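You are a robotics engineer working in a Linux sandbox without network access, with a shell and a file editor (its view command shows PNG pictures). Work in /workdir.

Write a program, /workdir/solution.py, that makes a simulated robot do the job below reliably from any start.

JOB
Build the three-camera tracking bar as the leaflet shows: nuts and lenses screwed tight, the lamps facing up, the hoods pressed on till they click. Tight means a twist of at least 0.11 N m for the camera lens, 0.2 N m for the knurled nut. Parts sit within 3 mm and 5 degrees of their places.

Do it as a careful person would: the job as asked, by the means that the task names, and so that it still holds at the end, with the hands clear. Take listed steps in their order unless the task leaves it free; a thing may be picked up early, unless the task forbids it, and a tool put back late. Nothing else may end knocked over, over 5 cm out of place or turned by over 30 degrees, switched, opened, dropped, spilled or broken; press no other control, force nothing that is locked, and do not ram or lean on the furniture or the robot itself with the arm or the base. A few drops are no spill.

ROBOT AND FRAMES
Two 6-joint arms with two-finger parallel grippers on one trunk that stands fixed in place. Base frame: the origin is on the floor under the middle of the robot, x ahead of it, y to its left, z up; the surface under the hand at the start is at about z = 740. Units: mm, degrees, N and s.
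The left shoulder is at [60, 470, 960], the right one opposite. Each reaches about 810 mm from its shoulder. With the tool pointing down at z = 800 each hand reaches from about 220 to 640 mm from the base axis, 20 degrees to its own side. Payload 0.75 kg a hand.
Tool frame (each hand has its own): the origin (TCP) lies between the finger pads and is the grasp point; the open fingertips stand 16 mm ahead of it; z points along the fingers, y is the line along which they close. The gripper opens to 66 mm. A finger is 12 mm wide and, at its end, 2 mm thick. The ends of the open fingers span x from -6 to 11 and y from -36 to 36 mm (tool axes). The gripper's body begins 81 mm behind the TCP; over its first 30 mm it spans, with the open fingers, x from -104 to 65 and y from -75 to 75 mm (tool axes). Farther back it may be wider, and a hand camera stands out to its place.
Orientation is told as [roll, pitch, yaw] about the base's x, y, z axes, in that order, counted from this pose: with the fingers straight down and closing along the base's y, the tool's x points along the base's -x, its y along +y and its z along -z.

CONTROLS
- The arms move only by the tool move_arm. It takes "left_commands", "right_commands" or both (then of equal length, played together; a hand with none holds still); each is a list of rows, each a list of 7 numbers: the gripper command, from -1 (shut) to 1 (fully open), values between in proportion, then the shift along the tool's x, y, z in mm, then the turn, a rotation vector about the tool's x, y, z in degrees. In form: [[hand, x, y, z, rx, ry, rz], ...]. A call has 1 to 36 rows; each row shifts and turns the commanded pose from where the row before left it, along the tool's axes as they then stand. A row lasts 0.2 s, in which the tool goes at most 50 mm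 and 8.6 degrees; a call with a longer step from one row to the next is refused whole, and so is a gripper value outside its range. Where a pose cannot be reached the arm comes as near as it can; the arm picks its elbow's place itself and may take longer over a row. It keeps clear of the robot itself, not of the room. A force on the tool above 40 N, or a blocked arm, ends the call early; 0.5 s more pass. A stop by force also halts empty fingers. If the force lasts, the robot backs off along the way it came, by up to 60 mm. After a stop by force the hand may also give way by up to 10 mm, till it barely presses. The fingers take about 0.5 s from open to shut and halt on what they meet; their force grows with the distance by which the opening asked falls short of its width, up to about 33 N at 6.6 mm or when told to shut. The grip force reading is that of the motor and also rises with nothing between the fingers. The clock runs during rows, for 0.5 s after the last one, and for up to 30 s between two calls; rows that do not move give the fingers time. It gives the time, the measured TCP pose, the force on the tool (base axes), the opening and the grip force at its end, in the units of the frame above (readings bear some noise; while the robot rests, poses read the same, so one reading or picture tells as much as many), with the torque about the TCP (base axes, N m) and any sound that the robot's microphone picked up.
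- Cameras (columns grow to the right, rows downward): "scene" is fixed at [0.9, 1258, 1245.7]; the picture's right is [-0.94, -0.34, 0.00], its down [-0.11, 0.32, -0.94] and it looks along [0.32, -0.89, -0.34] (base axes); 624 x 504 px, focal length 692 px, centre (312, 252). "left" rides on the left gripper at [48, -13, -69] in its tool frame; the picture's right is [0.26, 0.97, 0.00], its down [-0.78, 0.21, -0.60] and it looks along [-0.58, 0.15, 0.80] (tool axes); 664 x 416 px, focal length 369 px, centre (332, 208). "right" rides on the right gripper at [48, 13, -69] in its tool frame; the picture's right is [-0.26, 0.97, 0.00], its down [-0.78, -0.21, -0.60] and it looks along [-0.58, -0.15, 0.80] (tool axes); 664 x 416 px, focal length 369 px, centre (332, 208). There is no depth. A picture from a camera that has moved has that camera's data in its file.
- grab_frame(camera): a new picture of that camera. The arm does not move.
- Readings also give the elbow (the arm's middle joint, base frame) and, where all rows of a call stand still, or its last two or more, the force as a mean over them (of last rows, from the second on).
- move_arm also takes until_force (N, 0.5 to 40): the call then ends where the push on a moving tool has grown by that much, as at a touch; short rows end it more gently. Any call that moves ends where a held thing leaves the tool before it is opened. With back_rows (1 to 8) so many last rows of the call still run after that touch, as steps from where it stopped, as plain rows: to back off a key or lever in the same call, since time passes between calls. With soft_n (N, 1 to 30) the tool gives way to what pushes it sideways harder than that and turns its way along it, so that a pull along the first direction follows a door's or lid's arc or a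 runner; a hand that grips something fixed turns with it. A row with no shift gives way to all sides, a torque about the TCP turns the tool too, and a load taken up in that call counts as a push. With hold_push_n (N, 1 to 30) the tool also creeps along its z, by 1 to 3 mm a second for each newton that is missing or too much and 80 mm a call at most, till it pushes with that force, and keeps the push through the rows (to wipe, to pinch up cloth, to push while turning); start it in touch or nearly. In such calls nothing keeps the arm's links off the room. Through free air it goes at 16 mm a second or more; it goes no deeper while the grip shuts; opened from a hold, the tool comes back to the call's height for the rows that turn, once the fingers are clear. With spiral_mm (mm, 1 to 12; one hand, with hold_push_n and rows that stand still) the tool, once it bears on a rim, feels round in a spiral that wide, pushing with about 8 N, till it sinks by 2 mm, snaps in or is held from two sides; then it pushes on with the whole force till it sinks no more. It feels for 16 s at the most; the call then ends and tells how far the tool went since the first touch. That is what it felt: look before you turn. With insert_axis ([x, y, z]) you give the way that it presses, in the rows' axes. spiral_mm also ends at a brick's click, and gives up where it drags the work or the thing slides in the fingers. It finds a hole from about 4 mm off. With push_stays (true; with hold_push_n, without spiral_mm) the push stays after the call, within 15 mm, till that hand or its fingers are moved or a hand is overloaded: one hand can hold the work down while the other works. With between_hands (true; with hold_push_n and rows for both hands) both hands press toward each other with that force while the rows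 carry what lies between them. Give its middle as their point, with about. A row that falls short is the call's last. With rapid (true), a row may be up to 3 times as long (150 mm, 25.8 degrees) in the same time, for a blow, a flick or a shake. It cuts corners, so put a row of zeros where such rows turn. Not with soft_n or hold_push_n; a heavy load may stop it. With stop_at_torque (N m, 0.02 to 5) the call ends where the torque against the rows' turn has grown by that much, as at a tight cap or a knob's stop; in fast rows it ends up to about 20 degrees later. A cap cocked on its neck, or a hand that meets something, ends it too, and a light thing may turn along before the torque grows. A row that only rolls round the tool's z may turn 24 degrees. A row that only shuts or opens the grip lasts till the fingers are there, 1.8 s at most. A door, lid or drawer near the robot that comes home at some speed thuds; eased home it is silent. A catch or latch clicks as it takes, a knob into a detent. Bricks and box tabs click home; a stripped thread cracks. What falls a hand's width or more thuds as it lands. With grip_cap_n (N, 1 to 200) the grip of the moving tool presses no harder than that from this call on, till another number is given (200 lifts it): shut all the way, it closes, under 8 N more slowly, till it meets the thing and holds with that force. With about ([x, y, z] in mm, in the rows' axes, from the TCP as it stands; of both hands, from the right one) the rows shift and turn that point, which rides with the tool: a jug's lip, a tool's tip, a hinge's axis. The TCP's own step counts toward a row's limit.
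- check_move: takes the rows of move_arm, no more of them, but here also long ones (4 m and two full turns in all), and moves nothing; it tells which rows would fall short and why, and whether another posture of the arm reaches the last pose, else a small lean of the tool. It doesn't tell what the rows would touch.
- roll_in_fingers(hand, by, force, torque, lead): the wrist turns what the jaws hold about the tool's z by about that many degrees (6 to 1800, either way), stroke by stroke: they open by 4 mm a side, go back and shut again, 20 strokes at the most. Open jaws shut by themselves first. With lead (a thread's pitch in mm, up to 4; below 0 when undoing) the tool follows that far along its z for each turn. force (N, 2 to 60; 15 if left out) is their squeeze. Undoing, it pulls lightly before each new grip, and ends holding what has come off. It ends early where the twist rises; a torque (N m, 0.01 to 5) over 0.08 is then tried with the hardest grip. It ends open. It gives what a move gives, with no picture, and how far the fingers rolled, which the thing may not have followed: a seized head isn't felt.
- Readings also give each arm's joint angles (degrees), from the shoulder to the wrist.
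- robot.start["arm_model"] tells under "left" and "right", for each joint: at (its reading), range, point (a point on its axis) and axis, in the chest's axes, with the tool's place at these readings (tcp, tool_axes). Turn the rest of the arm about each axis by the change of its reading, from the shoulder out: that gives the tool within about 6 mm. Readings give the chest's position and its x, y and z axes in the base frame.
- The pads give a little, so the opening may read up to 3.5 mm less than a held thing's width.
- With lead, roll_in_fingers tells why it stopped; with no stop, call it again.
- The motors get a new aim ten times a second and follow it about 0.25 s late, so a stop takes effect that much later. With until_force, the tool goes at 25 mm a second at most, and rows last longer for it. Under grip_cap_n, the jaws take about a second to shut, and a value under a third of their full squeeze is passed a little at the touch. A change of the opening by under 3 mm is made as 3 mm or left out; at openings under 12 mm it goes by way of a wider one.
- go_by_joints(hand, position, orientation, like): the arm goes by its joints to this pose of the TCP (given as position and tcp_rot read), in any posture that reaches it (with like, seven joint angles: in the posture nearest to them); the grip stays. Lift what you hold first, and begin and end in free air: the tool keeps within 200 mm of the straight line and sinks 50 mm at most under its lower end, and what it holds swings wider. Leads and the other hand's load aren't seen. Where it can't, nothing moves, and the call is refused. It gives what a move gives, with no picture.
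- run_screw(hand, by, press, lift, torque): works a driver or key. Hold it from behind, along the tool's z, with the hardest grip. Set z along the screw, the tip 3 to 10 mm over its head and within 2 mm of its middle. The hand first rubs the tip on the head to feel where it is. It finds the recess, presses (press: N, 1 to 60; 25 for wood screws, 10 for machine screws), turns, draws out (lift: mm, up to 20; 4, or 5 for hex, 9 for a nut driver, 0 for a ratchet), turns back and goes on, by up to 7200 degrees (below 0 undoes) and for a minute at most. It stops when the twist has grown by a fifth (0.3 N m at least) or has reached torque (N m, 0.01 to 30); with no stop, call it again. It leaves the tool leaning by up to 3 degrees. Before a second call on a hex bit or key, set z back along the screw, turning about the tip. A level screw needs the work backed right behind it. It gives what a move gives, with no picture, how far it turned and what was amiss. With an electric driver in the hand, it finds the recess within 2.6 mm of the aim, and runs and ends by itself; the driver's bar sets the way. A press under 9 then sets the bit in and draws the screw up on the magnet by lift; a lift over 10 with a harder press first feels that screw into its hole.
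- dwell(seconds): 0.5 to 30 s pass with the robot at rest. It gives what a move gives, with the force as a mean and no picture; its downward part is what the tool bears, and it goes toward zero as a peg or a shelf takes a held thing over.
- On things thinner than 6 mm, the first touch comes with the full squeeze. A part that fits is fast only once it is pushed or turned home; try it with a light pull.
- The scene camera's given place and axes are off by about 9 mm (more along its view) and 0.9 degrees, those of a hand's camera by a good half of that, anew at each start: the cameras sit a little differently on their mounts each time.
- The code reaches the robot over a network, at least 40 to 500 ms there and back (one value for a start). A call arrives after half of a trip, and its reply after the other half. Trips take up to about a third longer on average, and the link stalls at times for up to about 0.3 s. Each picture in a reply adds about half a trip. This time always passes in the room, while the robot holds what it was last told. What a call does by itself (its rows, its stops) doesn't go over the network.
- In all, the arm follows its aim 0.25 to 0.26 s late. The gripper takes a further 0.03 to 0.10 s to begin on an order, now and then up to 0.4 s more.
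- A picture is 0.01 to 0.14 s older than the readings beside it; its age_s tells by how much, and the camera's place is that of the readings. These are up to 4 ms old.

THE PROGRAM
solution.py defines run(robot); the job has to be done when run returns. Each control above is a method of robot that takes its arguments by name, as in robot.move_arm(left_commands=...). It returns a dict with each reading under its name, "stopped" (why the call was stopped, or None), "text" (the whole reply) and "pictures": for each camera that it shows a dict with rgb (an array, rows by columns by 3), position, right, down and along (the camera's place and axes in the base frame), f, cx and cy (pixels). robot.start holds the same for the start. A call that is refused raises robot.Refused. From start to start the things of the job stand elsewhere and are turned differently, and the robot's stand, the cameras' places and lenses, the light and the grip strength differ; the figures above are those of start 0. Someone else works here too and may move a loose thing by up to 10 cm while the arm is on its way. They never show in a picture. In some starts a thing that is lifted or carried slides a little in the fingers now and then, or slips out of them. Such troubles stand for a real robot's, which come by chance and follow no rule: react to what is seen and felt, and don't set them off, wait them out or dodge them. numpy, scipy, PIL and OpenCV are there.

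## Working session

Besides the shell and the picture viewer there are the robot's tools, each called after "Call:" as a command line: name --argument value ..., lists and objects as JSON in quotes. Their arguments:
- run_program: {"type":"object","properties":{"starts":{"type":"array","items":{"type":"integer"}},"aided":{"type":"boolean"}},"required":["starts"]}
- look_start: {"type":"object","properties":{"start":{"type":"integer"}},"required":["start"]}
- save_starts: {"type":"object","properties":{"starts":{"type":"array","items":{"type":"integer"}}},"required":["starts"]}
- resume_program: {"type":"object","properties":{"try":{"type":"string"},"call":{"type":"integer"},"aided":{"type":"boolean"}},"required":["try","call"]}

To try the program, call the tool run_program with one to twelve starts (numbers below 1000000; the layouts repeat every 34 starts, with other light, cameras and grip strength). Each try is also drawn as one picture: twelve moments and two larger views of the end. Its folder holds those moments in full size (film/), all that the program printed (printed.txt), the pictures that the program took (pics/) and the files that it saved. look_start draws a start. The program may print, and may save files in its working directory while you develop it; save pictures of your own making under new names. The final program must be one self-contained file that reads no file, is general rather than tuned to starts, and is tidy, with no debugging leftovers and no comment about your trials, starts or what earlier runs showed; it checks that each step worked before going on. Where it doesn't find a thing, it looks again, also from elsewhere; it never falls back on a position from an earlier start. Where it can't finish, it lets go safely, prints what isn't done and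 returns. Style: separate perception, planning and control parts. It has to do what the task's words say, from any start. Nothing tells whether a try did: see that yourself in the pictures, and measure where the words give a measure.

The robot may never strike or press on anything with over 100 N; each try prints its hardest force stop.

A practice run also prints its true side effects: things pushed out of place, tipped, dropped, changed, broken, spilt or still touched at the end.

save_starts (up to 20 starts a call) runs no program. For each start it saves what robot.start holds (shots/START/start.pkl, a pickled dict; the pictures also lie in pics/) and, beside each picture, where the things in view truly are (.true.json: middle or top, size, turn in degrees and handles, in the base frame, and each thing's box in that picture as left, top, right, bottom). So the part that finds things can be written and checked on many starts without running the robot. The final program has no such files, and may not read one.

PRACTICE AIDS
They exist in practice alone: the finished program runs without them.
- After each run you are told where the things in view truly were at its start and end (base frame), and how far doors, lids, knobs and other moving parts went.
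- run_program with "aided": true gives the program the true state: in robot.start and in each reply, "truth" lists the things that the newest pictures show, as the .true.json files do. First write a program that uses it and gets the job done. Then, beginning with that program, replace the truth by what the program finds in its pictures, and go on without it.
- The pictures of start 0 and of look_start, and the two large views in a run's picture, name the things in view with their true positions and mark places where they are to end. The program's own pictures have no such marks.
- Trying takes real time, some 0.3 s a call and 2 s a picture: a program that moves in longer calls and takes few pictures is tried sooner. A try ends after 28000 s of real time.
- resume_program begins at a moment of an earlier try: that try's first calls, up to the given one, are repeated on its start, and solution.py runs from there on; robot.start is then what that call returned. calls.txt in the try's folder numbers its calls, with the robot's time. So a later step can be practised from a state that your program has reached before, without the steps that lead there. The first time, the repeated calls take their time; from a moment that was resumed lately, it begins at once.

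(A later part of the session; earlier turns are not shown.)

```bash
cd /workdir; cat src/head.txt src/a_geometry.py src/b_kinematics.py src/c_vision.py
```

```text
"""Builds the three-camera tracking bar.

Perception fits edge models of the parts to the hand cameras' pictures and keeps a model of the table.
Planning chooses grasps, places and routes in that model. Control moves the soft arms, corrects them by
sight, and checks each step. The job looks at the model anew before every move, so a part that was moved,
or has slipped, is found again and dealt with like any other.
"""
import copy
import itertools

import cv2
import numpy as np
from scipy import ndimage, optimize
from scipy.spatial.transform import Rotation
import copy
import itertools

import cv2
import numpy as np
from scipy import ndimage, optimize
from scipy.spatial.transform import Rotation


# ======================================================================================
# Geometry
# ======================================================================================

X, Y, Z = np.eye(3)
TOOL_DOWN = np.diag([-1.0, 1.0, -1.0])


def unit(v):
    v = np.asarray(v, float)
    return v / np.maximum(np.linalg.norm(v, axis=-1, keepdims=True), 1e-12)


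def turn(rotvec):
    """Rotation matrix of a rotation vector (radians)."""
    return cv2.Rodrigues(np.asarray(rotvec, float).reshape(3))[0]


def turn_about(axis, degrees):
    return turn(unit(axis) * np.radians(degrees))


def rotvec_of(rotation):
    return Rotation.from_matrix(rotation).as_rotvec()


def turn_between(a, b):
    """Shortest rotation that takes direction a to direction b."""
    a, b = unit(a), unit(b)
    axis = np.cross(a, b)
    return turn(unit(axis) * np.arctan2(np.linalg.norm(axis), a @ b))


def angle_between(a, b):
    return float(np.degrees(np.arccos(np.clip(unit(a) @ unit(b), -1, 1))))


def angle_about(axis, a, b):
    """The turn about a unit axis, in radians, that takes direction a toward direction b."""
    return np.arctan2(np.cross(a, b) @ axis, a @ b - (a @ axis) * (b @ axis))


def wrap(angle, period=360.0):
    return (angle + period / 2) % period - period / 2


def heading(v):
    return float(np.degrees(np.arctan2(v[1], v[0])))


def level(degrees):
    """Horizontal unit vector with this heading."""
    return np.array([np.cos(np.radians(degrees)), np.sin(np.radians(degrees)), 0.0])


def frame(rotation=None, position=(0, 0, 0)):
    pose = np.eye(4)
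    if rotation is not None:
        pose[:3, :3] = rotation
    pose[:3, 3] = position
    return pose


def shift(x=0.0, y=0.0, z=0.0):
    return frame(None, (x, y, z))


def moved(pose, by):
    return frame(pose[:3, :3], pose[:3, 3] + by)


def inverse(pose):
    return frame(pose[:3, :3].T, -pose[:3, :3].T @ pose[:3, 3])


def carry(pose, points):
    return np.asarray(points, float) @ pose[:3, :3].T + pose[:3, 3]


def between(a, b, part):
    """The pose that far on the straight way from a to b."""
    return frame(a[:3, :3] @ turn(part * rotvec_of(a[:3, :3].T @ b[:3, :3])), a[:3, 3] + part * (b[:3, 3] - a[:3, 3]))


def nudge(step):
    """Pose of a six-vector: shift in mm, then rotation vector in radians."""
    return frame(turn(step[3:]), step[:3])


def step_of(pose):
    return np.r_[pose[:3, 3], rotvec_of(pose[:3, :3])]


def adjoint(pose):
    """Takes a small step in the pose's own frame to the frame that the pose is given in."""
    rotation, (x, y, z) = pose[:3, :3], pose[:3, 3]
    cross = np.array([[0, -z, y], [z, 0, -x], [-y, x, 0]])
    return np.block([[rotation, cross @ rotation], [np.zeros((3, 3)), rotation]])


def spread(mm, degrees):
    """Covariance of a pose from standard deviations along and about its axes."""
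    return np.diag(np.r_[np.broadcast_to(mm, 3), np.radians(np.broadcast_to(degrees, 3))] ** 2)


def nearest_rotation(matrix):
    u, _, vt = np.linalg.svd(matrix)
    return u @ vt
from a_geometry import *
# ======================================================================================
# Kinematics
# ======================================================================================

WRIST_TO_TCP = 200.0


class Chain:
    """The six joints of one arm, as the robot describes them. Angles are in radians."""

    def __init__(self, model, chest):
        self.listed = [i for i, axis in enumerate(model["axis"]) if np.any(axis)]
        self.home = self.angles(model["at"])
        self.low, self.high = np.radians(model["range"])[self.listed].T
        self.points = carry(chest, np.array(model["point"])[self.listed])
        self.axes = unit(np.array(model["axis"])[self.listed] @ chest[:3, :3].T)
        self.tool = chest @ frame(nearest_rotation(np.array(model["tool_axes"]).T), model["tcp"])
        self.shoulder = self.points[1]

    @property
    def handedness(self):
        """1 if the last joint's angle grows as the tool rolls about its z, else -1."""
        return np.sign(self.axes[5] @ self.tool[:3, 2])

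    def angles(self, readings):
        return np.radians(readings)[self.listed]

    def pose_and_jacobian(self, joints):
        rotation, position = np.eye(3), np.zeros(3)
        axes, points = np.empty((2, 6, 3))
        for i, angle in enumerate(joints - self.home):
            axes[i], points[i] = rotation @ self.axes[i], rotation @ self.points[i] + position
            rotation = rotation @ turn(self.axes[i] * angle)
            position = points[i] - rotation @ self.points[i]
        pose = frame(rotation, position) @ self.tool
        return pose, np.vstack([np.cross(axes, pose[:3, 3] - points).T, axes.T])

    def pose(self, joints):
        return self.pose_and_jacobian(joints)[0]

    def nearest(self, pose, joints):
        """The joint angles that come nearest to a pose, sought from the given ones."""
        scale = np.repeat([1.0, WRIST_TO_TCP], 3)
        for _ in range(25):
            now, jacobian = self.pose_and_jacobian(joints)
            miss = scale * np.r_[pose[:3, 3] - now[:3, 3], rotvec_of(pose[:3, :3] @ now[:3, :3].T)]
            if np.linalg.norm(miss) < 0.01:
                break
            jacobian *= scale[:, None]
            step = np.linalg.solve(jacobian.T @ jacobian + 4 * np.eye(6), jacobian.T @ miss)
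            joints = joints + step / max(1.0, np.abs(step).max() / 0.4)
        return joints

    def stretch(self, pose):
        """How far the wrist is from the shoulder with the tool at this pose."""
        return float(np.linalg.norm(pose[:3, 3] - WRIST_TO_TCP * pose[:3, 2] - self.shoulder))

    def posture(self, pose):
        """Joint angles for a pose with the elbow up and the wrist bent down, or None."""
        wrist = pose[:3, 3] - WRIST_TO_TCP * pose[:3, 2] - self.shoulder
        upper, fore = self.points[2] - self.points[1], self.points[4] - self.points[2]
        a, b, c = np.linalg.norm([upper, fore, wrist], axis=1)
        if not abs(a - b) < c < a + b:
            return None
        ahead, outward = np.cross(self.axes[1], Z), unit(wrist * (1, 1, 0))
        rise = np.arcsin(wrist[2] / c)
        upper_rise = rise + np.arccos((a * a + c * c - b * b) / (2 * a * c))
        fore_rise = rise - np.arccos((b * b + c * c - a * a) / (2 * b * c))
        forearm = outward * np.cos(fore_rise) + Z * np.sin(fore_rise)
        joints = self.home.copy()
        joints[0] += angle_about(self.axes[0], ahead, outward)
        joints[1] += np.arctan2(upper[2], upper @ ahead) - upper_rise
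        joints[2] += np.arctan2(fore[2], fore @ ahead) - fore_rise - (joints[1] - self.home[1])
        joints[3] = angle_about(forearm, -Z, pose[:3, 2]) * np.sign(self.axes[3] @ fore)
        joints[4] = np.radians(angle_between(forearm, pose[:3, 2]))
        now, jacobian = self.pose_and_jacobian(joints)
        joints[5] = wrap(joints[5] + angle_about(jacobian[3:, 5], now[:3, 0], pose[:3, 0]), 2 * np.pi)
        usable = fore_rise > np.radians(-78) and joints[4] > np.radians(12) and abs(joints[3]) < np.radians(110)
        return self.nearest(pose, joints) if usable and self.allows(joints) else None

    def allows(self, joints, margin=np.radians([9, 2.5, 5, 9, 9, 9])):
        return bool(np.all(joints > self.low + margin) and np.all(joints < self.high - margin))


def orientation(roll, pitch, yaw):
    """The tool's axes for angles as the robot tells them."""
    return Rotation.from_euler("xyz", (roll, pitch, yaw), degrees=True).as_matrix() @ TOOL_DOWN


def hand_axes(yaw, lean=0.0):
    """Tool axes with the hand camera facing along yaw, and the fingers leaning that way by lean."""
    return turn_about(Z, yaw) @ turn_about(Y, -lean) @ TOOL_DOWN
from a_geometry import *
# ======================================================================================
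# Perception: pictures, edge models and their fitting
# ======================================================================================

TABLE = 740.0
TABLE_NEAR, TABLE_FAR, TABLE_SIDE = 225.0, 790.0, 640.0    # the part of the table where things may lie

# What changes across an edge. Glass is bluer or darker than what is around it, black less blue or darker.
RED, GREEN, BLUE, LIGHT, ANY, GLASS, BLACK = range(7)
CUE_STEP = np.array([0.10, 0.06, 0.05, 0.22, 0.10, 0.05, 0.05])    # a clear change of each cue
FAINT, NEAR, FAR = 1, 1, -1


def outside(excess):
    """Signed distance to a solid, from how far points lie beyond each pair of its faces."""
    return np.linalg.norm(np.maximum(excess, 0), axis=1) + np.minimum(excess.max(1), 0)


class Box:
    def __init__(self, size, bottom, top, at=(0.0, 0.0)):
        half = np.broadcast_to(size, 2) / 2
        self.low = np.r_[np.subtract(at, half), bottom]
        self.high = np.r_[np.add(at, half), top]

    def shifted(self, by):
        return Box((self.high - self.low)[:2], self.low[2] + by[2], self.high[2] + by[2],
                   (self.high + self.low)[:2] / 2 + by[:2])

    def span(self, eye, rays):
        """Where each ray from the eye enters and leaves, in lengths of the ray."""
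        rays = np.where(np.abs(rays) < 1e-9, 1e-9, rays)
        a, b = (self.low - eye) / rays, (self.high - eye) / rays
        return np.minimum(a, b).max(1), np.maximum(a, b).min(1)

    def corners(self):
        return np.array(list(itertools.product(*zip(self.low, self.high))))

    def distance(self, points):
        return outside(np.maximum(self.low - points, points - self.high))


class Cylinder:
    def __init__(self, diameter, bottom, top, at=(0.0, 0.0)):
        self.radius, self.bottom, self.top, self.at = diameter / 2, bottom, top, np.array(at, float)

    def shifted(self, by):
        return Cylinder(2 * self.radius, self.bottom + by[2], self.top + by[2], self.at + by[:2])

    def span(self, eye, rays):
        offset, flat = eye[:2] - self.at, rays[:, :2]
        a, b = np.maximum((flat ** 2).sum(1), 1e-12), flat @ offset
        root = b * b - a * (offset @ offset - self.radius ** 2)
        width = np.sqrt(np.maximum(root, 0))
        rise = np.where(np.abs(rays[:, 2]) < 1e-9, 1e-9, rays[:, 2])
        low, high = (self.bottom - eye[2]) / rise, (self.top - eye[2]) / rise
        enter = np.maximum((-b - width) / a, np.minimum(low, high))
        leave = np.minimum((-b + width) / a, np.maximum(low, high))
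        return enter, np.where(root > 0, leave, enter - 1)

    def corners(self):
        return np.array([np.r_[self.at, z] + self.radius * level(angle)
                         for angle in range(0, 360, 30) for z in (self.bottom, self.top)])

    def distance(self, points):
        return outside(np.c_[np.linalg.norm(points[:, :2] - self.at, axis=1) - self.radius,
                             np.maximum(self.bottom - points[:, 2], points[:, 2] - self.top)])


class Shape:
    """A part as the cameras see it: solids that hide things, and points along its edges.

    Each edge point has a tangent, a direction to its inner side, and two cues: one for when it
    is seen against the part itself and one for when it is on the outline. A cue is (channel, sign of
    the inner side), with FAINT added if the edge may not show at all, or None where it is of no use.
    A point with a facing counts only from that side. play is how far it may shift in its place on the bar.
    """

    def __init__(self, outline, play=0.0):
        self.outline, self.play, self.looseness = outline, play, 0.0
        self.solids, self.barrels = [], []
        self.points, self.tangents, self.inwards, self.facings = np.zeros((4, 0, 3))
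        self.cues = np.zeros((0, 2, 3), int)

    def solid(self, body, *holes):
        self.solids.append((body, holes))

    def include(self, other, by):
        """Adds another shape, shifted from this one's origin."""
        self.solids += [(body.shifted(by), [hole.shifted(by) for hole in holes]) for body, holes in other.solids]
        self.barrels += [(radius, at + by[:2], heights + by[2], cues) for radius, at, heights, cues in other.barrels]
        self._add(other.points + by, other.tangents, other.inwards, other.cues, other.facings)
        self.looseness = max(self.looseness, other.play)

    def _cues(self, cue, outline, count):
        cues = cue, self.outline if outline == "same" else outline
        return np.tile([(*(cue or (-1, 0)), 0)[:3] for cue in cues], (count, 1, 1))

    def _add(self, points, tangents, inwards, cues, facings=0.0):
        self.points = np.vstack([self.points, points])
        self.tangents = np.vstack([self.tangents, np.broadcast_to(tangents, points.shape)])
        self.inwards = np.vstack([self.inwards, np.broadcast_to(inwards, points.shape)])
        self.facings = np.vstack([self.facings, np.broadcast_to(facings, points.shape)])
        self.cues = np.vstack([self.cues, cues])

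    def line(self, a, b, inward, cue=None, outline="same", gap=2.5):
        a, b = np.array(a, float), np.array(b, float)
        count = max(2, round(np.linalg.norm(b - a) / gap))
        part = (np.arange(count)[:, None] + 0.5) / count
        self._add(a + part * (b - a), unit(b - a), unit(inward), self._cues(cue, outline, count))

    def rectangle(self, size, z, cue=None, at=(0, 0), slope=0.0, corner=1.0, **options):
        half, middle = np.broadcast_to(size, 2) / 2, np.r_[at, z]
        for out, along, reach, length in ((X, Y, *half), (Y, X, *half[::-1])):
            for side in (-1, 1):
                mid, arm = middle + side * reach * out, (length - corner) * along
                self.line(mid - arm, mid + arm, slope * Z - side * out, cue, **options)

    def uprights(self, size, bottom, top, cue=None, **options):
        half = np.broadcast_to(size, 2) / 2
        for sx, sy in ((1, 1), (1, -1), (-1, 1), (-1, -1)):
            x, y = half * (sx, sy)
            self.line((x, y, bottom), (x, y, top), (-sx, -sy, 0), cue, **options)

    def circle(self, diameter, z, cue=None, at=(0, 0), slope=0.0, outline="same", count=40, hole=False, half=0):
        """With half, only its NEAR or its FAR half counts."""
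        angle = np.arange(count) * 2 * np.pi / count
        out = np.c_[np.cos(angle), np.sin(angle), np.zeros(count)]
        self._add(np.r_[at, z] + out * diameter / 2, np.cross(Z, out), unit(slope * Z + (out if hole else -out)),
                  self._cues(cue, outline, count), half * out)

    def barrel(self, diameter, bottom, top, cue=None, at=(0, 0), outline="same", count=8):
        heights = bottom + (np.arange(count) + 0.5) / count * (top - bottom)
        self.barrels.append((diameter / 2, np.array(at, float), heights, self._cues(cue, outline, count)))

    def blocks(self, eye, rays, before=np.inf):
        """Which rays from the eye (in the part's frame) meet it before that length."""
        blocked = np.zeros(len(rays), bool)
        for body, holes in self.solids:
            enter, leave = body.span(eye, rays)
            enter, leave = np.maximum(enter, 0), np.minimum(leave, before)
            hit = leave > enter
            for hole in holes if hit.any() else ():
                hole_enter, hole_leave = hole.span(eye, rays)
                hit &= ~((hole_enter <= enter + 1e-6) & (hole_leave >= leave - 1e-6))
            blocked |= hit
        return blocked

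    def distance(self, points):
        return np.min([body.distance(points) for body, _ in self.solids], axis=0)

    def seen_from(self, eye):
        """The visible edge points: (points, tangents, inward directions, cues)."""
        faced = ((eye - self.points) * self.facings).sum(1) >= 0
        lists = [[values[faced]] for values in (self.points, self.tangents, self.inwards, self.cues)]
        for radius, at, heights, cues in self.barrels:
            offset = eye[:2] - at
            distance = np.linalg.norm(offset)
            for side in (-1, 1) if distance > 1.05 * radius else ():
                out = level(heading(offset) + side * np.degrees(np.arccos(radius / distance)))
                points = np.r_[at, 0] + radius * out + heights[:, None] * Z
                for collected, new in zip(lists, (points, Z + 0 * points, 0 * points - out, cues)):
                    collected.append(new)
        points, tangents, inwards, cues = map(np.vstack, lists)
        rays = points - eye
        across = unit(np.cross(rays, tangents))
        across *= np.sign((across * inwards).sum(1, keepdims=True) + 1e-9)
        short = 1 - 0.4 / np.linalg.norm(rays, axis=1)
        visible = ~self.blocks(eye, rays - 0.1 * across, short)
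        on_outline = ~self.blocks(eye, rays - 0.6 * across)
        cues = np.where(on_outline[:, None], cues[:, 1], cues[:, 0])
        keep = visible & (cues[:, 0] >= 0)
        return points[keep], tangents[keep], across[keep], cues[keep]


def over_table(points, margin=0.0):
    x, y = points[..., 0], points[..., 1]
    return (x > TABLE_NEAR + margin) & (x < TABLE_FAR - margin) & (np.abs(y) < TABLE_SIDE - margin)


def grown(mask, margin):
    return cv2.dilate(mask.astype(np.uint8), cv2.getStructuringElement(cv2.MORPH_ELLIPSE, (2 * margin + 1,) * 2)) > 0


def camera_pose(shot):
    return frame(nearest_rotation(np.array([shot["right"], shot["down"], shot["along"]], float).T), shot["position"])


class Picture:
    """One picture of a hand camera, in colours relative to the table's, and the camera's true pose."""

    def __init__(self, shot, pose, hulls=()):
        """hulls are the corners, in the base frame, of things that ride along in front of the camera."""
        self.f, self.centre = shot["f"], np.array([shot["cx"], shot["cy"]]) - 0.5
        self.height, self.width = shot["rgb"].shape[:2]
        self.pose = pose
        self.free = ~self.covered(hulls, 5)
        self.colour = cv2.GaussianBlur(np.float32(shot["rgb"] / self.table_colour(shot["rgb"])), (0, 0), 0.8)
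        self.layers = self.colour @ np.float32([(1, -0.5, -0.5), (-0.5, 1, -0.5), (-0.5, -0.5, 1), (1, 1, 1)]).T
        self.light = self.layers[..., LIGHT] / 3
        self.tints = self.layers[..., :3].transpose(2, 0, 1) / (3 * self.light + 0.25)

    def placed(self, pose):
        """This picture, with a better knowledge of the camera's pose."""
        self.pose = pose
        return self

    def table_colour(self, rgb):
        """The colour of the bare table: the largest light area where the table should be."""
        rows, columns = np.mgrid[:self.height:4, :self.width:4].reshape(2, -1)
        free = self.free[rows, columns]
        placed = free & over_table(self.on_plane(np.c_[columns, rows], TABLE), 100)
        pixels = rgb[rows, columns][placed if placed.sum() > 500 else free] + 1.0
        return np.median(pixels[pixels[:, 1] > 0.75 * np.percentile(pixels[:, 1], 93)], axis=0)

    def covered(self, hulls, margin=0):
        """The pixels that these convex bodies cover, each given by its corners."""
        mask = np.zeros((self.height, self.width), np.uint8)
        for hull in hulls:
            corners = carry(inverse(self.pose), hull)
            near, far = corners[corners[:, 2] < 3], corners[corners[:, 2] >= 3]
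            cuts = [a + (b - a) * (3 - a[2]) / (b[2] - a[2]) for a in near for b in far]
            if len(far):
                pixels = self.pixels(np.vstack([far] + cuts)).round().astype(np.int32)
                cv2.fillConvexPoly(mask, cv2.convexHull(pixels), 1)
        return grown(mask, margin)

    def on_plane(self, pixels, z):
        """Where the rays through these pixels meet a level plane."""
        rays = self.rays(pixels) @ self.pose[:3, :3].T
        return self.pose[:3, 3] + rays * (z - self.pose[2, 3]) / np.minimum(rays[..., 2:], -1e-3)

    def pixels_of(self, points):
        return self.pixels(carry(inverse(self.pose), points))

    def pixels(self, points):
        """Pixels of points given in the camera's frame."""
        return points[..., :2] / np.maximum(points[..., 2:], 1e-3) * self.f + self.centre

    def rays(self, pixels):
        pixels = np.asarray(pixels, float)
        return np.concatenate([(pixels - self.centre) / self.f, np.ones_like(pixels[..., :1])], -1)

    def usable(self, pixels):
        column, row = np.round(pixels).astype(int).T
        inside = (column >= 3) & (column < self.width - 3) & (row >= 3) & (row < self.height - 3)
        return inside & self.free[row.clip(0, self.height - 1), column.clip(0, self.width - 1)]

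    def sample(self, pixels):
        pixels = pixels.astype(np.float32)
        return cv2.remap(self.layers, pixels[..., 0], pixels[..., 1], cv2.INTER_LINEAR, borderMode=cv2.BORDER_REPLICATE)


class Edges:
    """The edges of a shape as they fall in a picture, with the shape at a pose in the camera's frame."""

    def __init__(self, picture, shape, pose, hidden_by=()):
        points, tangents, inwards, cues = shape.seen_from(inverse(pose)[:3, 3])
        seen = carry(pose, points)
        pixels = picture.pixels(seen)
        keep = (seen[:, 2] > 20) & picture.usable(pixels.clip(-9, 9999))
        for other, other_pose in hidden_by:
            back = inverse(other_pose)
            keep &= ~other.blocks(back[:3, 3], seen @ back[:3, :3].T, 0.99)
        along = unit(picture.pixels(carry(pose, points + 0.1 * tangents)) - pixels)
        inner = picture.pixels(carry(pose, points + 0.1 * inwards)) - pixels
        normals = along[:, ::-1] * (1, -1)
        normals *= np.sign((normals * inner).sum(1, keepdims=True) + 1e-12)
        self.picture, self.points, self.pixels = picture, points[keep], pixels[keep]
        self.normals, (self.channels, self.signs, self.faint) = normals[keep], cues[keep].T
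        self.share, self.pixels_per_mm = keep.sum() / max(len(keep), 1), picture.f / seen[keep, 2]

    def strengths(self, reach):
        """How clear an edge of the right kind is at each whole pixel along each normal."""
        steps = np.arange(-reach - 1, reach + 2)
        line = self.pixels[:, None] + steps[None, :, None] * self.normals[:, None]
        side = self.normals[:, None, ::-1] * (1, -1)
        profiles = sum(self.picture.sample(line + k * side) for k in (-1.2, 0, 1.2)).transpose(2, 0, 1) / 3
        brightness = ndimage.uniform_filter1d(profiles[LIGHT], 15, axis=1, mode="nearest")[:, 1:-1] + 0.25
        slopes = (profiles[..., 2:] - profiles[..., :-2]) / brightness
        mixed = np.sqrt(9 * (slopes[:3] ** 2).sum(0) + slopes[3] ** 2)
        glass, black = np.maximum([slopes[BLUE], -slopes[BLUE]], -0.3 * slopes[LIGHT])
        slopes = np.concatenate([slopes, [mixed, glass, black]])[self.channels, np.arange(len(line))]
        return slopes * (self.signs / CUE_STEP[self.channels])[:, None]

    def match(self, reach):
        """Offset along each normal to the likeliest edge, and that edge's strength."""
        strength = self.strengths(reach + 1)
        left, mid, right = strength[:, :-2], strength[:, 1:-1], strength[:, 2:]
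        steps = np.arange(-reach, reach + 1)
        merit = np.where((mid >= left) & (mid > right), np.sqrt(mid.clip(0, 3)), 0)
        best = (merit * np.exp(-(steps / reach) ** 2)).argmax(1)
        left, mid, right, merit = (a[np.arange(len(best)), best] for a in (left, mid, right, merit))
        offsets = steps[best] + ((left - right) / np.minimum(left - 2 * mid + right, -1e-6) / 2).clip(-0.5, 0.5)
        open_view = self.picture.usable(self.pixels + offsets[:, None] * self.normals)
        return offsets, merit ** 2 * open_view

    def best_slide(self, reach, step=2):
        """The shift in the picture, up to reach pixels, at which most edges fall on edges."""
        strength = ndimage.maximum_filter1d(self.strengths(int(1.42 * reach) + 2).clip(0, 1), step + 1, axis=1)
        steps = np.arange(-reach, reach + 1, step)
        slides = np.stack(np.meshgrid(steps, steps), -1).reshape(-1, 2)
        index = np.round(self.normals @ slides.T).astype(int) + strength.shape[1] // 2
        merit = np.take_along_axis(strength, index, 1).mean(0)
        return slides[(merit * (1 - 0.1 * (slides ** 2).sum(1) / reach ** 2)).argmax()]

    def jacobian(self, pose):
        """Where the points fall along their normals at this pose, and how a step of it moves them."""
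        seen = carry(pose, self.points)
        offsets = ((self.picture.pixels(seen) - self.pixels) * self.normals).sum(1)
        slope = np.c_[self.normals, -(self.normals * seen[:, :2]).sum(1) / seen[:, 2]]
        slope = (slope * self.picture.f / seen[:, 2:]) @ pose[:3, :3]
        return offsets, np.hstack([slope, np.cross(self.points, slope)])


class Fit:
    """A shape's fitted pose. Of its edge points, count (a share of all) are in view, and support agree."""

    def __init__(self, pose, information=None, support=0.0, count=0, share=0.0):
        self.pose, self.support, self.count, self.share = pose, support, count, share
        self.information = np.zeros((6, 6)) if information is None else information


def fit_shape(picture, shape, guess, doubt, slide=0, reaches=(8, 5, 3, 3), hidden_by=()):
    """Fits a shape's edges to a picture. guess is in the camera's frame, doubt its covariance."""
    pose, prior = guess, np.linalg.inv(doubt)
    for round_, reach in enumerate(((slide,) if slide else ()) + tuple(reaches)):
        edges = Edges(picture, shape, pose, hidden_by)
        if len(edges.points) < 12:
            return Fit(guess)
        if slide and round_ == 0:
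            wanted, clear = edges.normals @ edges.best_slide(slide), np.ones(len(edges.points))
        else:
            wanted, clear = edges.match(reach)
        trust = clear.clip(0, 1) * (clear > 0.2) * min(1.0, 60 / len(clear))
        for scale in (reach, reach / 2, reach / 3, reach / 4):
            offsets, jacobian = edges.jacobian(pose)
            miss = wanted - offsets
            weights = trust / (1 + (miss / np.maximum(scale, shape.looseness * edges.pixels_per_mm)) ** 2) ** 2
            information = jacobian.T @ (jacobian * weights[:, None])
            pull = jacobian.T @ (weights * miss) + prior @ step_of(inverse(pose) @ guess)
            pose = pose @ nudge(np.linalg.solve(information + prior, pull))
    near = np.abs(wanted - edges.jacobian(pose)[0]) < np.maximum(1.3, (0.45 + 0.7 * shape.looseness) * edges.pixels_per_mm)
    shown = (2 * clear).clip(0, 1)
    count = np.where(edges.faint, shown, 1).sum()
    return Fit(pose, information, float(near @ shown / max(count, 12)), count, edges.share)
```

```bash
cd /workdir; cat src/d_parts.py src/e_finding.py src/f_world.py
```

```text
from c_vision import *
# ======================================================================================
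# Perception: the parts' looks and measures (mm; a part's origin is the middle of its foot)
# ======================================================================================

STATIONS = (-160.0, 0.0, 160.0)          # pockets, along the chassis
STUDS = (-80.0, 80.0)
BOARDS = (-116.0, -44.0, 44.0, 116.0)    # green circuit boards


def chassis_shape():
    shape = Shape((RED, 1))
    shape.solid(Box((420.6, 68.6), 3.3, 11))
    shape.solid(Box((420.6, 68.6), 3.3, 15.3), Box((411, 58.8), -1, 99))
    shape.rectangle((420.6, 68.6), 15.3, slope=-1, gap=4)
    shape.rectangle((420.6, 68.6), 3.3, slope=1, gap=4)
    for x in STATIONS:
        shape.solid(Box(41.7, 11, 18.1, (x, 0)), Box(34.2, -1, 99, (x, 0)))
        shape.solid(Box(41.7, 11, 19.7, (x, 0)), Box(37.3, -1, 99, (x, 0)))
        shape.rectangle(41.7, 19.7, (RED, -1), (x, 0), outline=None)
        shape.rectangle(34.2, 18.1, (RED, 1), (x, 0))
    for x in BOARDS:
        shape.rectangle((32.1, 24.3), 11.6, (GREEN, 1), (x, 0))
    for x in STUDS:
        shape.solid(Cylinder(14, 11, 40.5, (x, 0)))
        shape.solid(Cylinder(8, 11, 59, (x, 0)))
        shape.barrel(8, 46, 58, (LIGHT, 1, FAINT), (x, 0), outline=None)
    return shape


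def cover_shape():
    shape, opening = Shape((GLASS, 1), play=0.7), (LIGHT, 1, FAINT)
    shape.solid(Box((410, 57.9), 0, 32.8), *[Cylinder(31.8, -1, 99, (x, 0)) for x in STATIONS])
    shape.rectangle((410, 57.9), 32.8, (ANY, 1, FAINT), slope=-1, gap=4)
    shape.rectangle((410, 57.9), 0, slope=1, gap=4)
    shape.uprights((410, 57.9), 0, 32.8)
    for x in STATIONS:
        shape.solid(Cylinder(46.3, 32.8, 35.4, (x, 0)), Cylinder(44.4, 0, 99, (x, 0)))
        shape.circle(31.8, 32.8, opening, (x, 0), outline=opening, half=NEAR)
        shape.circle(31.8, 29.8, opening, (x, 0), outline=opening, half=FAR)
        shape.circle(46.3, 32.8, (LIGHT, -1, FAINT), (x, 0), half=NEAR)
        shape.circle(44.4, 35.4, (LIGHT, -1, FAINT), (x, 0), outline=None, half=FAR)
    return shape


def camera_shape():
    shape = Shape((ANY, 1))
    shape.solid(Box(33.6, 0, 28.2))
    shape.solid(Box(31.6, 0, 29.4))
    shape.solid(Cylinder(19.8, 0, 35.8))
    shape.rectangle(33.6, 28.2, (ANY, 1), corner=3, slope=-1)
    shape.rectangle(33.6, 0.2, corner=3, slope=1)
    shape.circle(12.9, 37, (GLASS, 1))
    shape.circle(19.8, 35.8, (ANY, 1), count=24, half=FAR)
    return shape


def nut_shape():
    shape = Shape((ANY, 1))
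    shape.solid(Cylinder(27, 5.8, 15.6))
    shape.circle(27, 15.6, (ANY, 1), slope=-1)
    shape.circle(27, 5.8, slope=1)
    shape.circle(8.4, 16, (LIGHT, -1), count=20)
    shape.barrel(27, 6.8, 14.6, count=5)
    return shape


def lens_shape():
    shape, foot = Shape((BLACK, 1)), (BLACK, 1, FAINT)
    shape.solid(Cylinder(26.8, 0.4, 33.7))
    shape.circle(26.8, 0.4, slope=1, outline=foot)
    shape.circle(26.8, 33.7, slope=-1)
    shape.barrel(26.8, 1, 12.7, outline=foot)
    shape.barrel(27.7, 17, 31)
    shape.circle(27.1, 13.9, (LIGHT, 1), slope=100, outline=None)
    shape.circle(27.1, 15.7, (LIGHT, 1), slope=-100, outline=None)
    shape.circle(20, 33.8, (BLUE, 1))
    return shape


def tube_shape(cue, outer, inner, height):
    shape = Shape((cue, 1))
    shape.solid(Cylinder(outer, 0, height), Cylinder(inner, -1, 99))
    shape.circle(outer, height, slope=-1, count=60)
    shape.circle(outer, 0, slope=1, count=60)
    shape.barrel(outer, 0, height)
    shape.circle(inner, height, (cue, 1), count=48, hole=True)
    shape.circle(inner, 0, slope=1, count=48, hole=True)
    return shape


def fingers_shape(opening):
    """The finger tips' outline in the tool frame."""
    shape = Shape((LIGHT, -1))
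    for side in (-1, 1):
        far, near = (np.array([x, side * opening / 2, 17.2]) for x in (-0.8, 9.1))
        outer = near + side * 2.17 * Y
        shape.line(far + 0.7 * X, near - 0.7 * X, (0, side, -1), (LIGHT, -1), gap=0.7)
        shape.line(far - Z / 2, far + 40 * np.array([-0.362, side * 0.1, -1]), (1, side, 0), (LIGHT, -1), gap=1.5)
        shape.line(outer - Z / 2, outer + 30 * np.array([0.195, side * 0.428, -1]), (-1, -side * 0.2, -0.3),
                   (LIGHT, -1), gap=1.5)
    return shape


FINGER_HULLS = (np.array([(-0.8, 0, 17.2), (9.1, 0, 17.2), (9.1, 2.2, 17.2), (-0.8, 2.2, 17.2),
                          (-22.5, 6, -43), (20.8, 4, -43), (20.8, 28, -43), (-22.5, 28, -43)]),
                np.array([(x, y, z) for x, z in ((20, -36), (28.5, -47), (28.5, -60), (-20, -60), (-20, -36))
                          for y in (5, 32)]))
HAND_HULL = np.array(list(itertools.product((-104, 75), (-75, 75), (-55, -300))))


def finger_hulls(tool, opening):
    return [carry(tool, (hull + opening / 2 * Y) * (1, side, 1)) for side in (-1, 1) for hull in FINGER_HULLS]


def red(picture):
    return picture.tints[RED] > 0.12


def green(picture):
    return grown(picture.tints[GREEN] > 0.045, 1)


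def slate(picture):
    return (picture.tints[BLUE] > 0.045) & (picture.light < 0.55)


def black(picture):
    return (picture.light < 0.42) & (np.abs(picture.tints).max(0) < 0.07)


def silver(picture):
    return (cv2.GaussianBlur(picture.tints[BLUE], (0, 0), 1) > 0.018) & (picture.light > 0.45)


def bare(picture):
    return (cv2.GaussianBlur(picture.tints[BLUE], (0, 0), 1) < 0.014) & (np.abs(picture.tints).max(0) < 0.05)


class Kind:
    """A kind of part.

    width is what the fingers close on, with their tips at the height tip over its foot. It looks the
    same after a turn by period (0: it is round), and can rest on the table at the tilts in rests.
    """

    def __init__(self, name, count, shape, colour, width, height, tip, period=0, rests=(0,)):
        self.name, self.count, self.shape, self.colour = name, count, shape, colour
        self.width, self.height, self.tip, self.period, self.rests = width, height, tip, period, rests
        self.long = period == 180

    def resting(self, place, yaw, tilt=0):
        """The pose of such a part with its middle over this place on the table."""
        rise = (self.width if tilt == 90 else self.height) / 2
        return frame(turn_about(Z, yaw) @ turn_about(Y, tilt), (*place[:2], TABLE + rise)) @ shift(z=-self.height / 2)


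CHASSIS = Kind("chassis", 1, chassis_shape(), red, 68.6, 15, 12.5, period=180)
COVER = Kind("cover", 1, cover_shape(), slate, 57.8, 33, 11, period=180)
CAMERA = Kind("camera", 3, camera_shape(), silver, 33.6, 37, 14, period=90)
NUT = Kind("nut", 2, nut_shape(), silver, 26.5, 16, 3)
LENS = Kind("lens", 3, lens_shape(), black, 27.2, 34, 15, rests=(90, 0))
RING = Kind("lamp ring", 3, tube_shape(GREEN, 42.6, 29.9, 9.5), green, 42.6, 9.5, 2.5)
HOOD = Kind("hood", 3, tube_shape(RED, 54.6, 47.2, 34.4), red, 54.6, 34.4, 14)
SMALL_KINDS = (HOOD, RING, LENS, CAMERA, NUT)
from b_kinematics import *
from d_parts import *
# ======================================================================================
# Perception: finding things in a picture
# ======================================================================================

GOOD_SUPPORT = 0.66


def on_table(x, y, yaw):
    return frame(turn_about(Z, yaw), (x, y, TABLE))


def blobs(mask, least=12):
    """Middle, area and mask of each connected patch."""
    count, labels, stats, middles = cv2.connectedComponentsWithStats(mask.astype(np.uint8))
    return [(middles[i], stats[i, cv2.CC_STAT_AREA], labels == i) for i in range(1, count)
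            if stats[i, cv2.CC_STAT_AREA] >= least]


def outline(picture, shape, pose, margin=0):
    """The pixels that a shape covers, holes included."""
    return picture.covered([carry(pose, body.corners()) for body, _ in shape.solids], margin)


def sight(picture, shape, guess, doubt, axes=np.eye(3), slide=0.0, hidden_by=(), reaches=(8, 5, 3, 3)):
    """Fits a shape near a pose; guess and result are in the base frame, doubt is along axes, slide in mm."""
    back, own = inverse(picture.pose), np.kron(np.eye(2), guess[:3, :3].T @ axes)
    distance = max(shape.distance(inverse(back @ guess)[None, :3, 3])[0], 60)
    reaches = [round(reach * max(1, 110 / distance)) for reach in reaches]
    fit = fit_shape(picture, shape, back @ guess, own @ doubt @ own.T, int(slide * picture.f / distance), reaches,
                    [(other, back @ pose) for other, pose in hidden_by])
    fit.pose, fit.distance = picture.pose @ fit.pose, distance
    return fit


def resting_poses(kind, place):
    for tilt in kind.rests:
        for yaw in range(0, 360, 45) if tilt == 90 else range(0, max(kind.period, 1), 30):
            yield kind.resting(place, yaw, tilt)


def find_small(picture, kind, wanted, hidden_by):
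    """Fits a part of this kind to each patch of its colour among the wanted pixels."""
    for middle, area, patch in blobs(kind.colour(picture) & wanted, 40):
        place = picture.on_plane(middle, TABLE + kind.height * (0.85 if kind.colour is silver else 0.5))
        distance = np.linalg.norm(place - picture.pose[:3, 3])
        size = area * (distance / picture.f / kind.width) ** 2
        if not (over_table(place) and distance < 520 and 0.2 < size < 3.5):
            continue
        fit = max((sight(picture, kind.shape, guess, spread((8, 8, 2), (0.4, 0.4, 25)), slide=14, hidden_by=hidden_by)
                   for guess in resting_poses(kind, place)), key=lambda fit: fit.support * min(fit.share, 0.7))
        inside = outline(picture, kind.shape, fit.pose, 2)
        around = grown(inside, 10) & ~inside & wanted
        if (fit.support > GOOD_SUPPORT and fit.share > 0.6 and inside[patch].mean() > 0.7
                and bare(picture)[around].sum() > 0.6 * around.sum()):
            yield fit


def find_long(picture, shape, colour, height, wanted, hidden_by):
    """Fits the cover or the bar to a long patch of its colour, of which one end must be in view."""
    length, fits = np.ptp(shape.points[:, 0]), []
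    for _, _, patch in blobs(colour(picture) & wanted, 1500):
        points = picture.on_plane(np.argwhere(patch)[::5, ::-1], TABLE + height)
        if over_table(points).mean() < 0.8:
            continue
        middle, sides, angle = cv2.minAreaRect(np.float32(points[:, :2]))
        pose = on_table(*middle, 90 + wrap(angle + 90 * (sides[1] > sides[0]) - 90, 180))
        for end in (-1, 1) if 130 < max(sides) < length + 90 else ():
            fits.append(sight(picture, shape, pose @ shift(x=end * (length - max(sides)) / 2),
                              spread((12, 12, 2), (0.4, 0.4, 6)), slide=20, hidden_by=hidden_by,
                              reaches=(12, 8, 5, 3, 3)))
    fits = [fit for fit in fits if fit.support > 0.82 and fit.share > 0.4]
    return max(fits, key=lambda fit: fit.support ** 3 * fit.share, default=None)


def find_chassis(picture):
    """Fits the bare chassis from pairs of its green boards; needs only a rough camera pose."""
    eye, fits = picture.pose[:3, 3], []
    boards = [picture.on_plane(middle, TABLE + 11.6)
              for middle, _, patch in blobs((picture.tints[GREEN] > 0.08) & picture.free, 40)
              if red(picture)[grown(patch, 5) & ~patch].mean() > 0.2]
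    for a, b in itertools.combinations(sorted(boards, key=lambda point: point[1]), 2):
        for first, second in zip(BOARDS, BOARDS[1:]):
            scale = (second - first) / np.linalg.norm(b - a)
            if 0.8 < scale < 1.25:
                guess = frame(turn_about(Z, heading(b - a)), eye + scale * (a - eye)) @ shift(-first, 0, -11.6)
                fits.append(fit_shape(picture, CHASSIS.shape, inverse(picture.pose) @ guess,
                                      spread(15, 5), reaches=(14, 9, 5, 3, 3)))
    fits = [fit for fit in fits if fit.support > 0.75 and fit.count > 150]
    return max(fits, key=lambda fit: fit.support ** 3 * fit.count, default=None)


def find_fingers(picture, mount, opening):
    """Fits the finger tips, which tells how the camera really sits on the hand."""
    picture = copy.copy(picture)
    picture.free = np.ones_like(picture.free)
    doubt = adjoint(mount) @ spread((4, 4, 8), 0.3) @ adjoint(mount).T
    fit = fit_shape(picture, fingers_shape(opening), inverse(mount), doubt, reaches=(60, 40, 25, 12, 6, 3, 3))
    return fit if fit.support > 0.8 else None


def misfit(fit, pose, noise):
    """How far a pose in the camera's frame is from a fit, in standard deviations."""
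    covariance = np.linalg.inv(4 * fit.information + 1e-6 * np.eye(6)) + noise
    return np.linalg.solve(np.linalg.cholesky(covariance), step_of(inverse(fit.pose) @ pose))


class Calibration:
    """What an arm's readings leave out: each joint's offset and the camera's true place on the hand."""

    def __init__(self, chain, given_mount):
        self.chain, self.given_mount = chain, given_mount
        self.finger_fits, self.sightings = [], []
        self.set(np.zeros(12))

    DOUBT = np.r_[np.radians([1.2, 0.8, 0.8, 3, 1.5, 4]), 4, 4, 8, np.radians([0.35] * 3)]

    def set(self, values):
        self.values, self.offsets, self.mount = values, values[:6], self.given_mount @ nudge(values[6:])

    def tool(self, joints):
        return self.chain.pose(joints + self.offsets)

    def misfits(self, places):
        """All misfits of this arm's pictures, with the chassis at these places."""
        found = [self.values / self.DOUBT]
        found += [misfit(fit, inverse(self.mount), spread(0.3, 0.1)) for fit in self.finger_fits]
        for joints, fit, place in self.sightings:
            lever = adjoint(inverse(self.mount @ fit.pose))
            seen = inverse(self.tool(joints) @ self.mount) @ places[place]
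            found.append(misfit(fit, seen, lever @ spread(0.7, 0.25) @ lever.T))
        return np.concatenate(found)


def calibrate(calibrations):
    """Adjusts the arms' calibrations together, so that all their views of the chassis agree."""
    starts = {}
    for calibration in calibrations:
        for joints, fit, place in calibration.sightings:
            pose = calibration.tool(joints) @ calibration.mount @ fit.pose
            starts[place] = (*pose[:2, 3], heading(pose[:3, 0]))
    scale = np.r_[np.tile(Calibration.DOUBT, len(calibrations)), np.ones(3 * len(starts))]

    def misfits(values):
        own, shared = np.split(values * scale, [12 * len(calibrations)])
        places = {place: on_table(*value) for place, value in zip(starts, shared.reshape(-1, 3))}
        for calibration, value in zip(calibrations, own.reshape(-1, 12)):
            calibration.set(value)
        return np.concatenate([calibration.misfits(places) for calibration in calibrations])

    values = np.concatenate([calibration.values for calibration in calibrations] + list(starts.values())) / scale
    return misfits(optimize.least_squares(misfits, values, loss="soft_l1", f_scale=2.0, max_nfev=20).x)
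from e_finding import *
import copy
# ======================================================================================
# Perception: what is where on the table
# ======================================================================================


class Thing:
    """A part, or the bar as built so far, where it was last seen; fresh if in the newest picture."""

    def __init__(self, kind, pose, seen_from=np.inf):
        self.kind, self.shape, self.pose, self.seen_from = kind, kind.shape, pose, seen_from
        self.original, self.fresh = self, True

    @property
    def middle(self):
        return carry(self.pose, self.kind.height / 2 * Z)

    @property
    def tilt(self):
        return angle_between(self.pose[:3, 2], Z)

    @property
    def lying(self):
        return 45 < self.tilt < 135

    @property
    def radius(self):
        """Of the patch of table that it covers."""
        return np.hypot(self.kind.width, self.kind.height if self.lying else self.kind.width * (self.kind.period > 0)) / 2

    def levelled(self):
        """Its pose, turned about its middle into the nearest way of resting."""
        axis = self.pose[:3, 2]
        rest = axis * (1, 1, 0) if self.lying else Z * np.sign(axis[2])
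        return frame(turn_between(axis, rest) @ self.pose[:3, :3], self.middle) @ shift(z=-self.kind.height / 2)

    def distance(self, points):
        return self.shape.distance(carry(inverse(self.pose), points))

    def at(self, pose):
        """The same thing, imagined at another pose."""
        twin = copy.copy(self)
        twin.pose = pose
        return twin


class World:
    """The bar, the loose parts and how well each bit of the table has been searched."""

    CELLS = np.array([(x, y, TABLE + 15) for x in range(260, 780, 20) for y in range(-620, 621, 20)])

    def __init__(self):
        self.bar = Thing(CHASSIS, None)
        self.bar.shape = chassis_shape()
        self.parts, self.fitted, self.open_slots = [], [], []
        self.unsearched = np.ones(len(self.CELLS))
        self.nearest_x = np.inf

    @property
    def things(self):
        return ([] if self.bar.pose is None else [self.bar]) + self.parts

    def loose(self, kind):
        return [part for part in self.parts if part.kind is kind]

    def fitted_count(self, kind):
        return sum(slot.kind is kind for slot in self.fitted)

    def missing(self):
        """The kinds of which not all parts are accounted for."""
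        return [CHASSIS] * (self.bar.pose is None) + [kind for kind in (COVER, *SMALL_KINDS)
                                                      if len(self.loose(kind)) + self.fitted_count(kind) < kind.count]

    def fit(self, part, slot):
        """The part now belongs to the bar."""
        self.parts.remove(part)
        self.open_slots.remove(slot)
        self.fitted.append(slot)
        self.bar.shape.include(part.shape, np.array([slot.x, 0, slot.seat]))

    def lose(self, thing):
        """The thing is not where it was; it is likeliest to be found near there."""
        self.unsearched = np.maximum(self.unsearched, 0.05 + 3 * np.exp(
            -(np.linalg.norm(self.CELLS[:, :2] - thing.middle[:2], axis=1) / 130) ** 2))
        if thing is self.bar:
            thing.pose = None
        else:
            self.parts.remove(thing.original)

    def in_front(self, picture, thing):
        """The shapes and poses of the things that may hide this one."""
        line = np.linspace(thing.middle, picture.pose[:3, 3], 20)
        return [(other.shape, other.pose) for other in self.things
                if other is not thing and (thing.kind.long or other.distance(line).min() < 40)]

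    def notice(self, picture, held=None):
        """Takes in a picture: checks the things that it should show, and looks for others."""
        wanted = picture.free.copy()
        for thing in self.things:
            if thing is held or self.confirm(picture, thing):
                wanted &= ~outline(picture, thing.shape, thing.pose, 4)
        hiders = [(thing.shape, thing.pose) for thing in self.things]
        if self.bar.pose is None:
            colour, height = (slate, 35) if self.fitted_count(COVER) else (red, 12)
            fit = find_long(picture, self.bar.shape, colour, height, wanted, hiders)
            if fit:
                self.bar.pose, self.bar.seen_from, self.bar.fresh = fit.pose, fit.distance, True
                wanted &= ~outline(picture, self.bar.shape, fit.pose, 4)
        for kind in (COVER, *SMALL_KINDS):
            if self.fitted_count(kind) == kind.count:
                continue
            hiders = [(thing.shape, thing.pose) for thing in self.things if thing.kind.long or thing is held]
            fits = ([find_long(picture, kind.shape, slate, 22, wanted, hiders)] if kind is COVER
                    else find_small(picture, kind, wanted, hiders))
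            for fit in filter(None, fits):
                self.add(Thing(kind, fit.pose, fit.distance), held)
                wanted &= ~outline(picture, kind.shape, fit.pose, 4)
        self.search_slots(picture)
        self.unsearched[self.in_view(picture, picture.pose)] *= 0.2

    def add(self, new, held):
        for old in list(self.parts):
            overlap = np.linalg.norm(old.middle - new.middle) < (old.kind.width + new.kind.width) / 2.5
            if old is not held and (overlap or old.kind is new.kind is COVER):
                self.parts.remove(old)
        self.parts.append(new)
        self.nearest_x = min(self.nearest_x, new.middle[0])

    def search_slots(self, picture):
        """Looks for missing parts in the slots that are being filled."""
        for slot in self.open_slots if self.bar.pose is not None else ():
            for height in {slot.landing, slot.seat}:
                part = Thing(slot.kind, slot.pose(self.bar, height))
                if slot.kind in self.missing() and not any(slot.holds(self.bar, other) for other in self.parts):
                    fit = self.measure(picture, part)
                    if fit and fit.support > 0.8 and self.colour_share(picture, part.at(fit.pose)) > 0.25:
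                        self.add(Thing(slot.kind, fit.pose, fit.distance), None)

    def measure(self, picture, thing):
        """The best fit of a thing near where it is thought to be, or None if that isn't in view."""
        long, guess, hiders, back = thing.kind.long, thing.levelled(), self.in_front(picture, thing), inverse(picture.pose)
        edges = Edges(picture, thing.shape, back @ guess, [(shape, back @ pose) for shape, pose in hiders])
        if (len(edges.points) < 25 if long else edges.share < 0.45) or thing.distance(picture.pose[None, :3, 3]) > 480:
            return None
        if thing is self.bar:
            guess[2, 3] = TABLE
        guesses = [(guess, 0), (guess, 12)]
        if thing.lying:
            guesses += [(guess @ frame(turn_about(Y, 180), thing.kind.height * Z), slide) for slide in (0, 12)]
        if long:
            guesses += [(guess @ shift(x=x), 0) for x in (-5, 5)]

        def merit(fit):
            return fit.support * fit.count ** 0.25 * (1 - 0.006 * np.linalg.norm(thing.at(fit.pose).middle - thing.middle))

        doubt = spread((4, 4, 2), (0.4, 0.4, 1.5 if long else 6))
        return max((sight(picture, thing.shape, guess, doubt, slide=slide, hidden_by=hiders) for guess, slide in guesses),
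                   key=merit)

    def colour_share(self, picture, thing):
        """How much of the thing's place in the picture has its colour; all of it, if too little is in view."""
        pixels = outline(picture, thing.shape, thing.pose) & picture.free
        for other in self.things:
            if other is not thing.original and other.distance(np.linspace(thing.middle + 20 * Z, picture.pose[:3, 3], 20)).min() < 10:
                pixels &= ~outline(picture, other.shape, other.pose, 3)
        return thing.kind.colour(picture)[pixels].mean() if pixels.sum() > 100 else 1.0

    def confirm(self, picture, thing):
        """Measures a thing anew if it is in view. False if the picture doesn't bear its pose out."""
        fit, thing.fresh = self.measure(picture, thing), False
        if fit is None:
            return True
        if fit.support > GOOD_SUPPORT:
            if fit.distance < max(250, thing.seen_from):
                thing.pose, thing.seen_from, thing.fresh = fit.pose, fit.distance, True
            return True
        if fit.support < 0.45 and fit.count > 100 if thing.kind.long else self.colour_share(picture, thing) < 0.12:
            self.lose(thing)
        return False

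    def in_view(self, picture, camera):
        """Which cells a picture like this one shows well, taken with the camera at that pose."""
        seen = carry(inverse(camera), self.CELLS)
        distance, pixels = np.linalg.norm(seen, axis=1), picture.pixels(seen).clip(-99, 9999)
        shown = (distance < 470) & (camera[2, 3] - TABLE > 0.55 * distance)
        for step in ((20, 0), (-20, 0), (0, 20), (0, -20)):
            shown &= picture.usable(pixels + step)
        return shown
```

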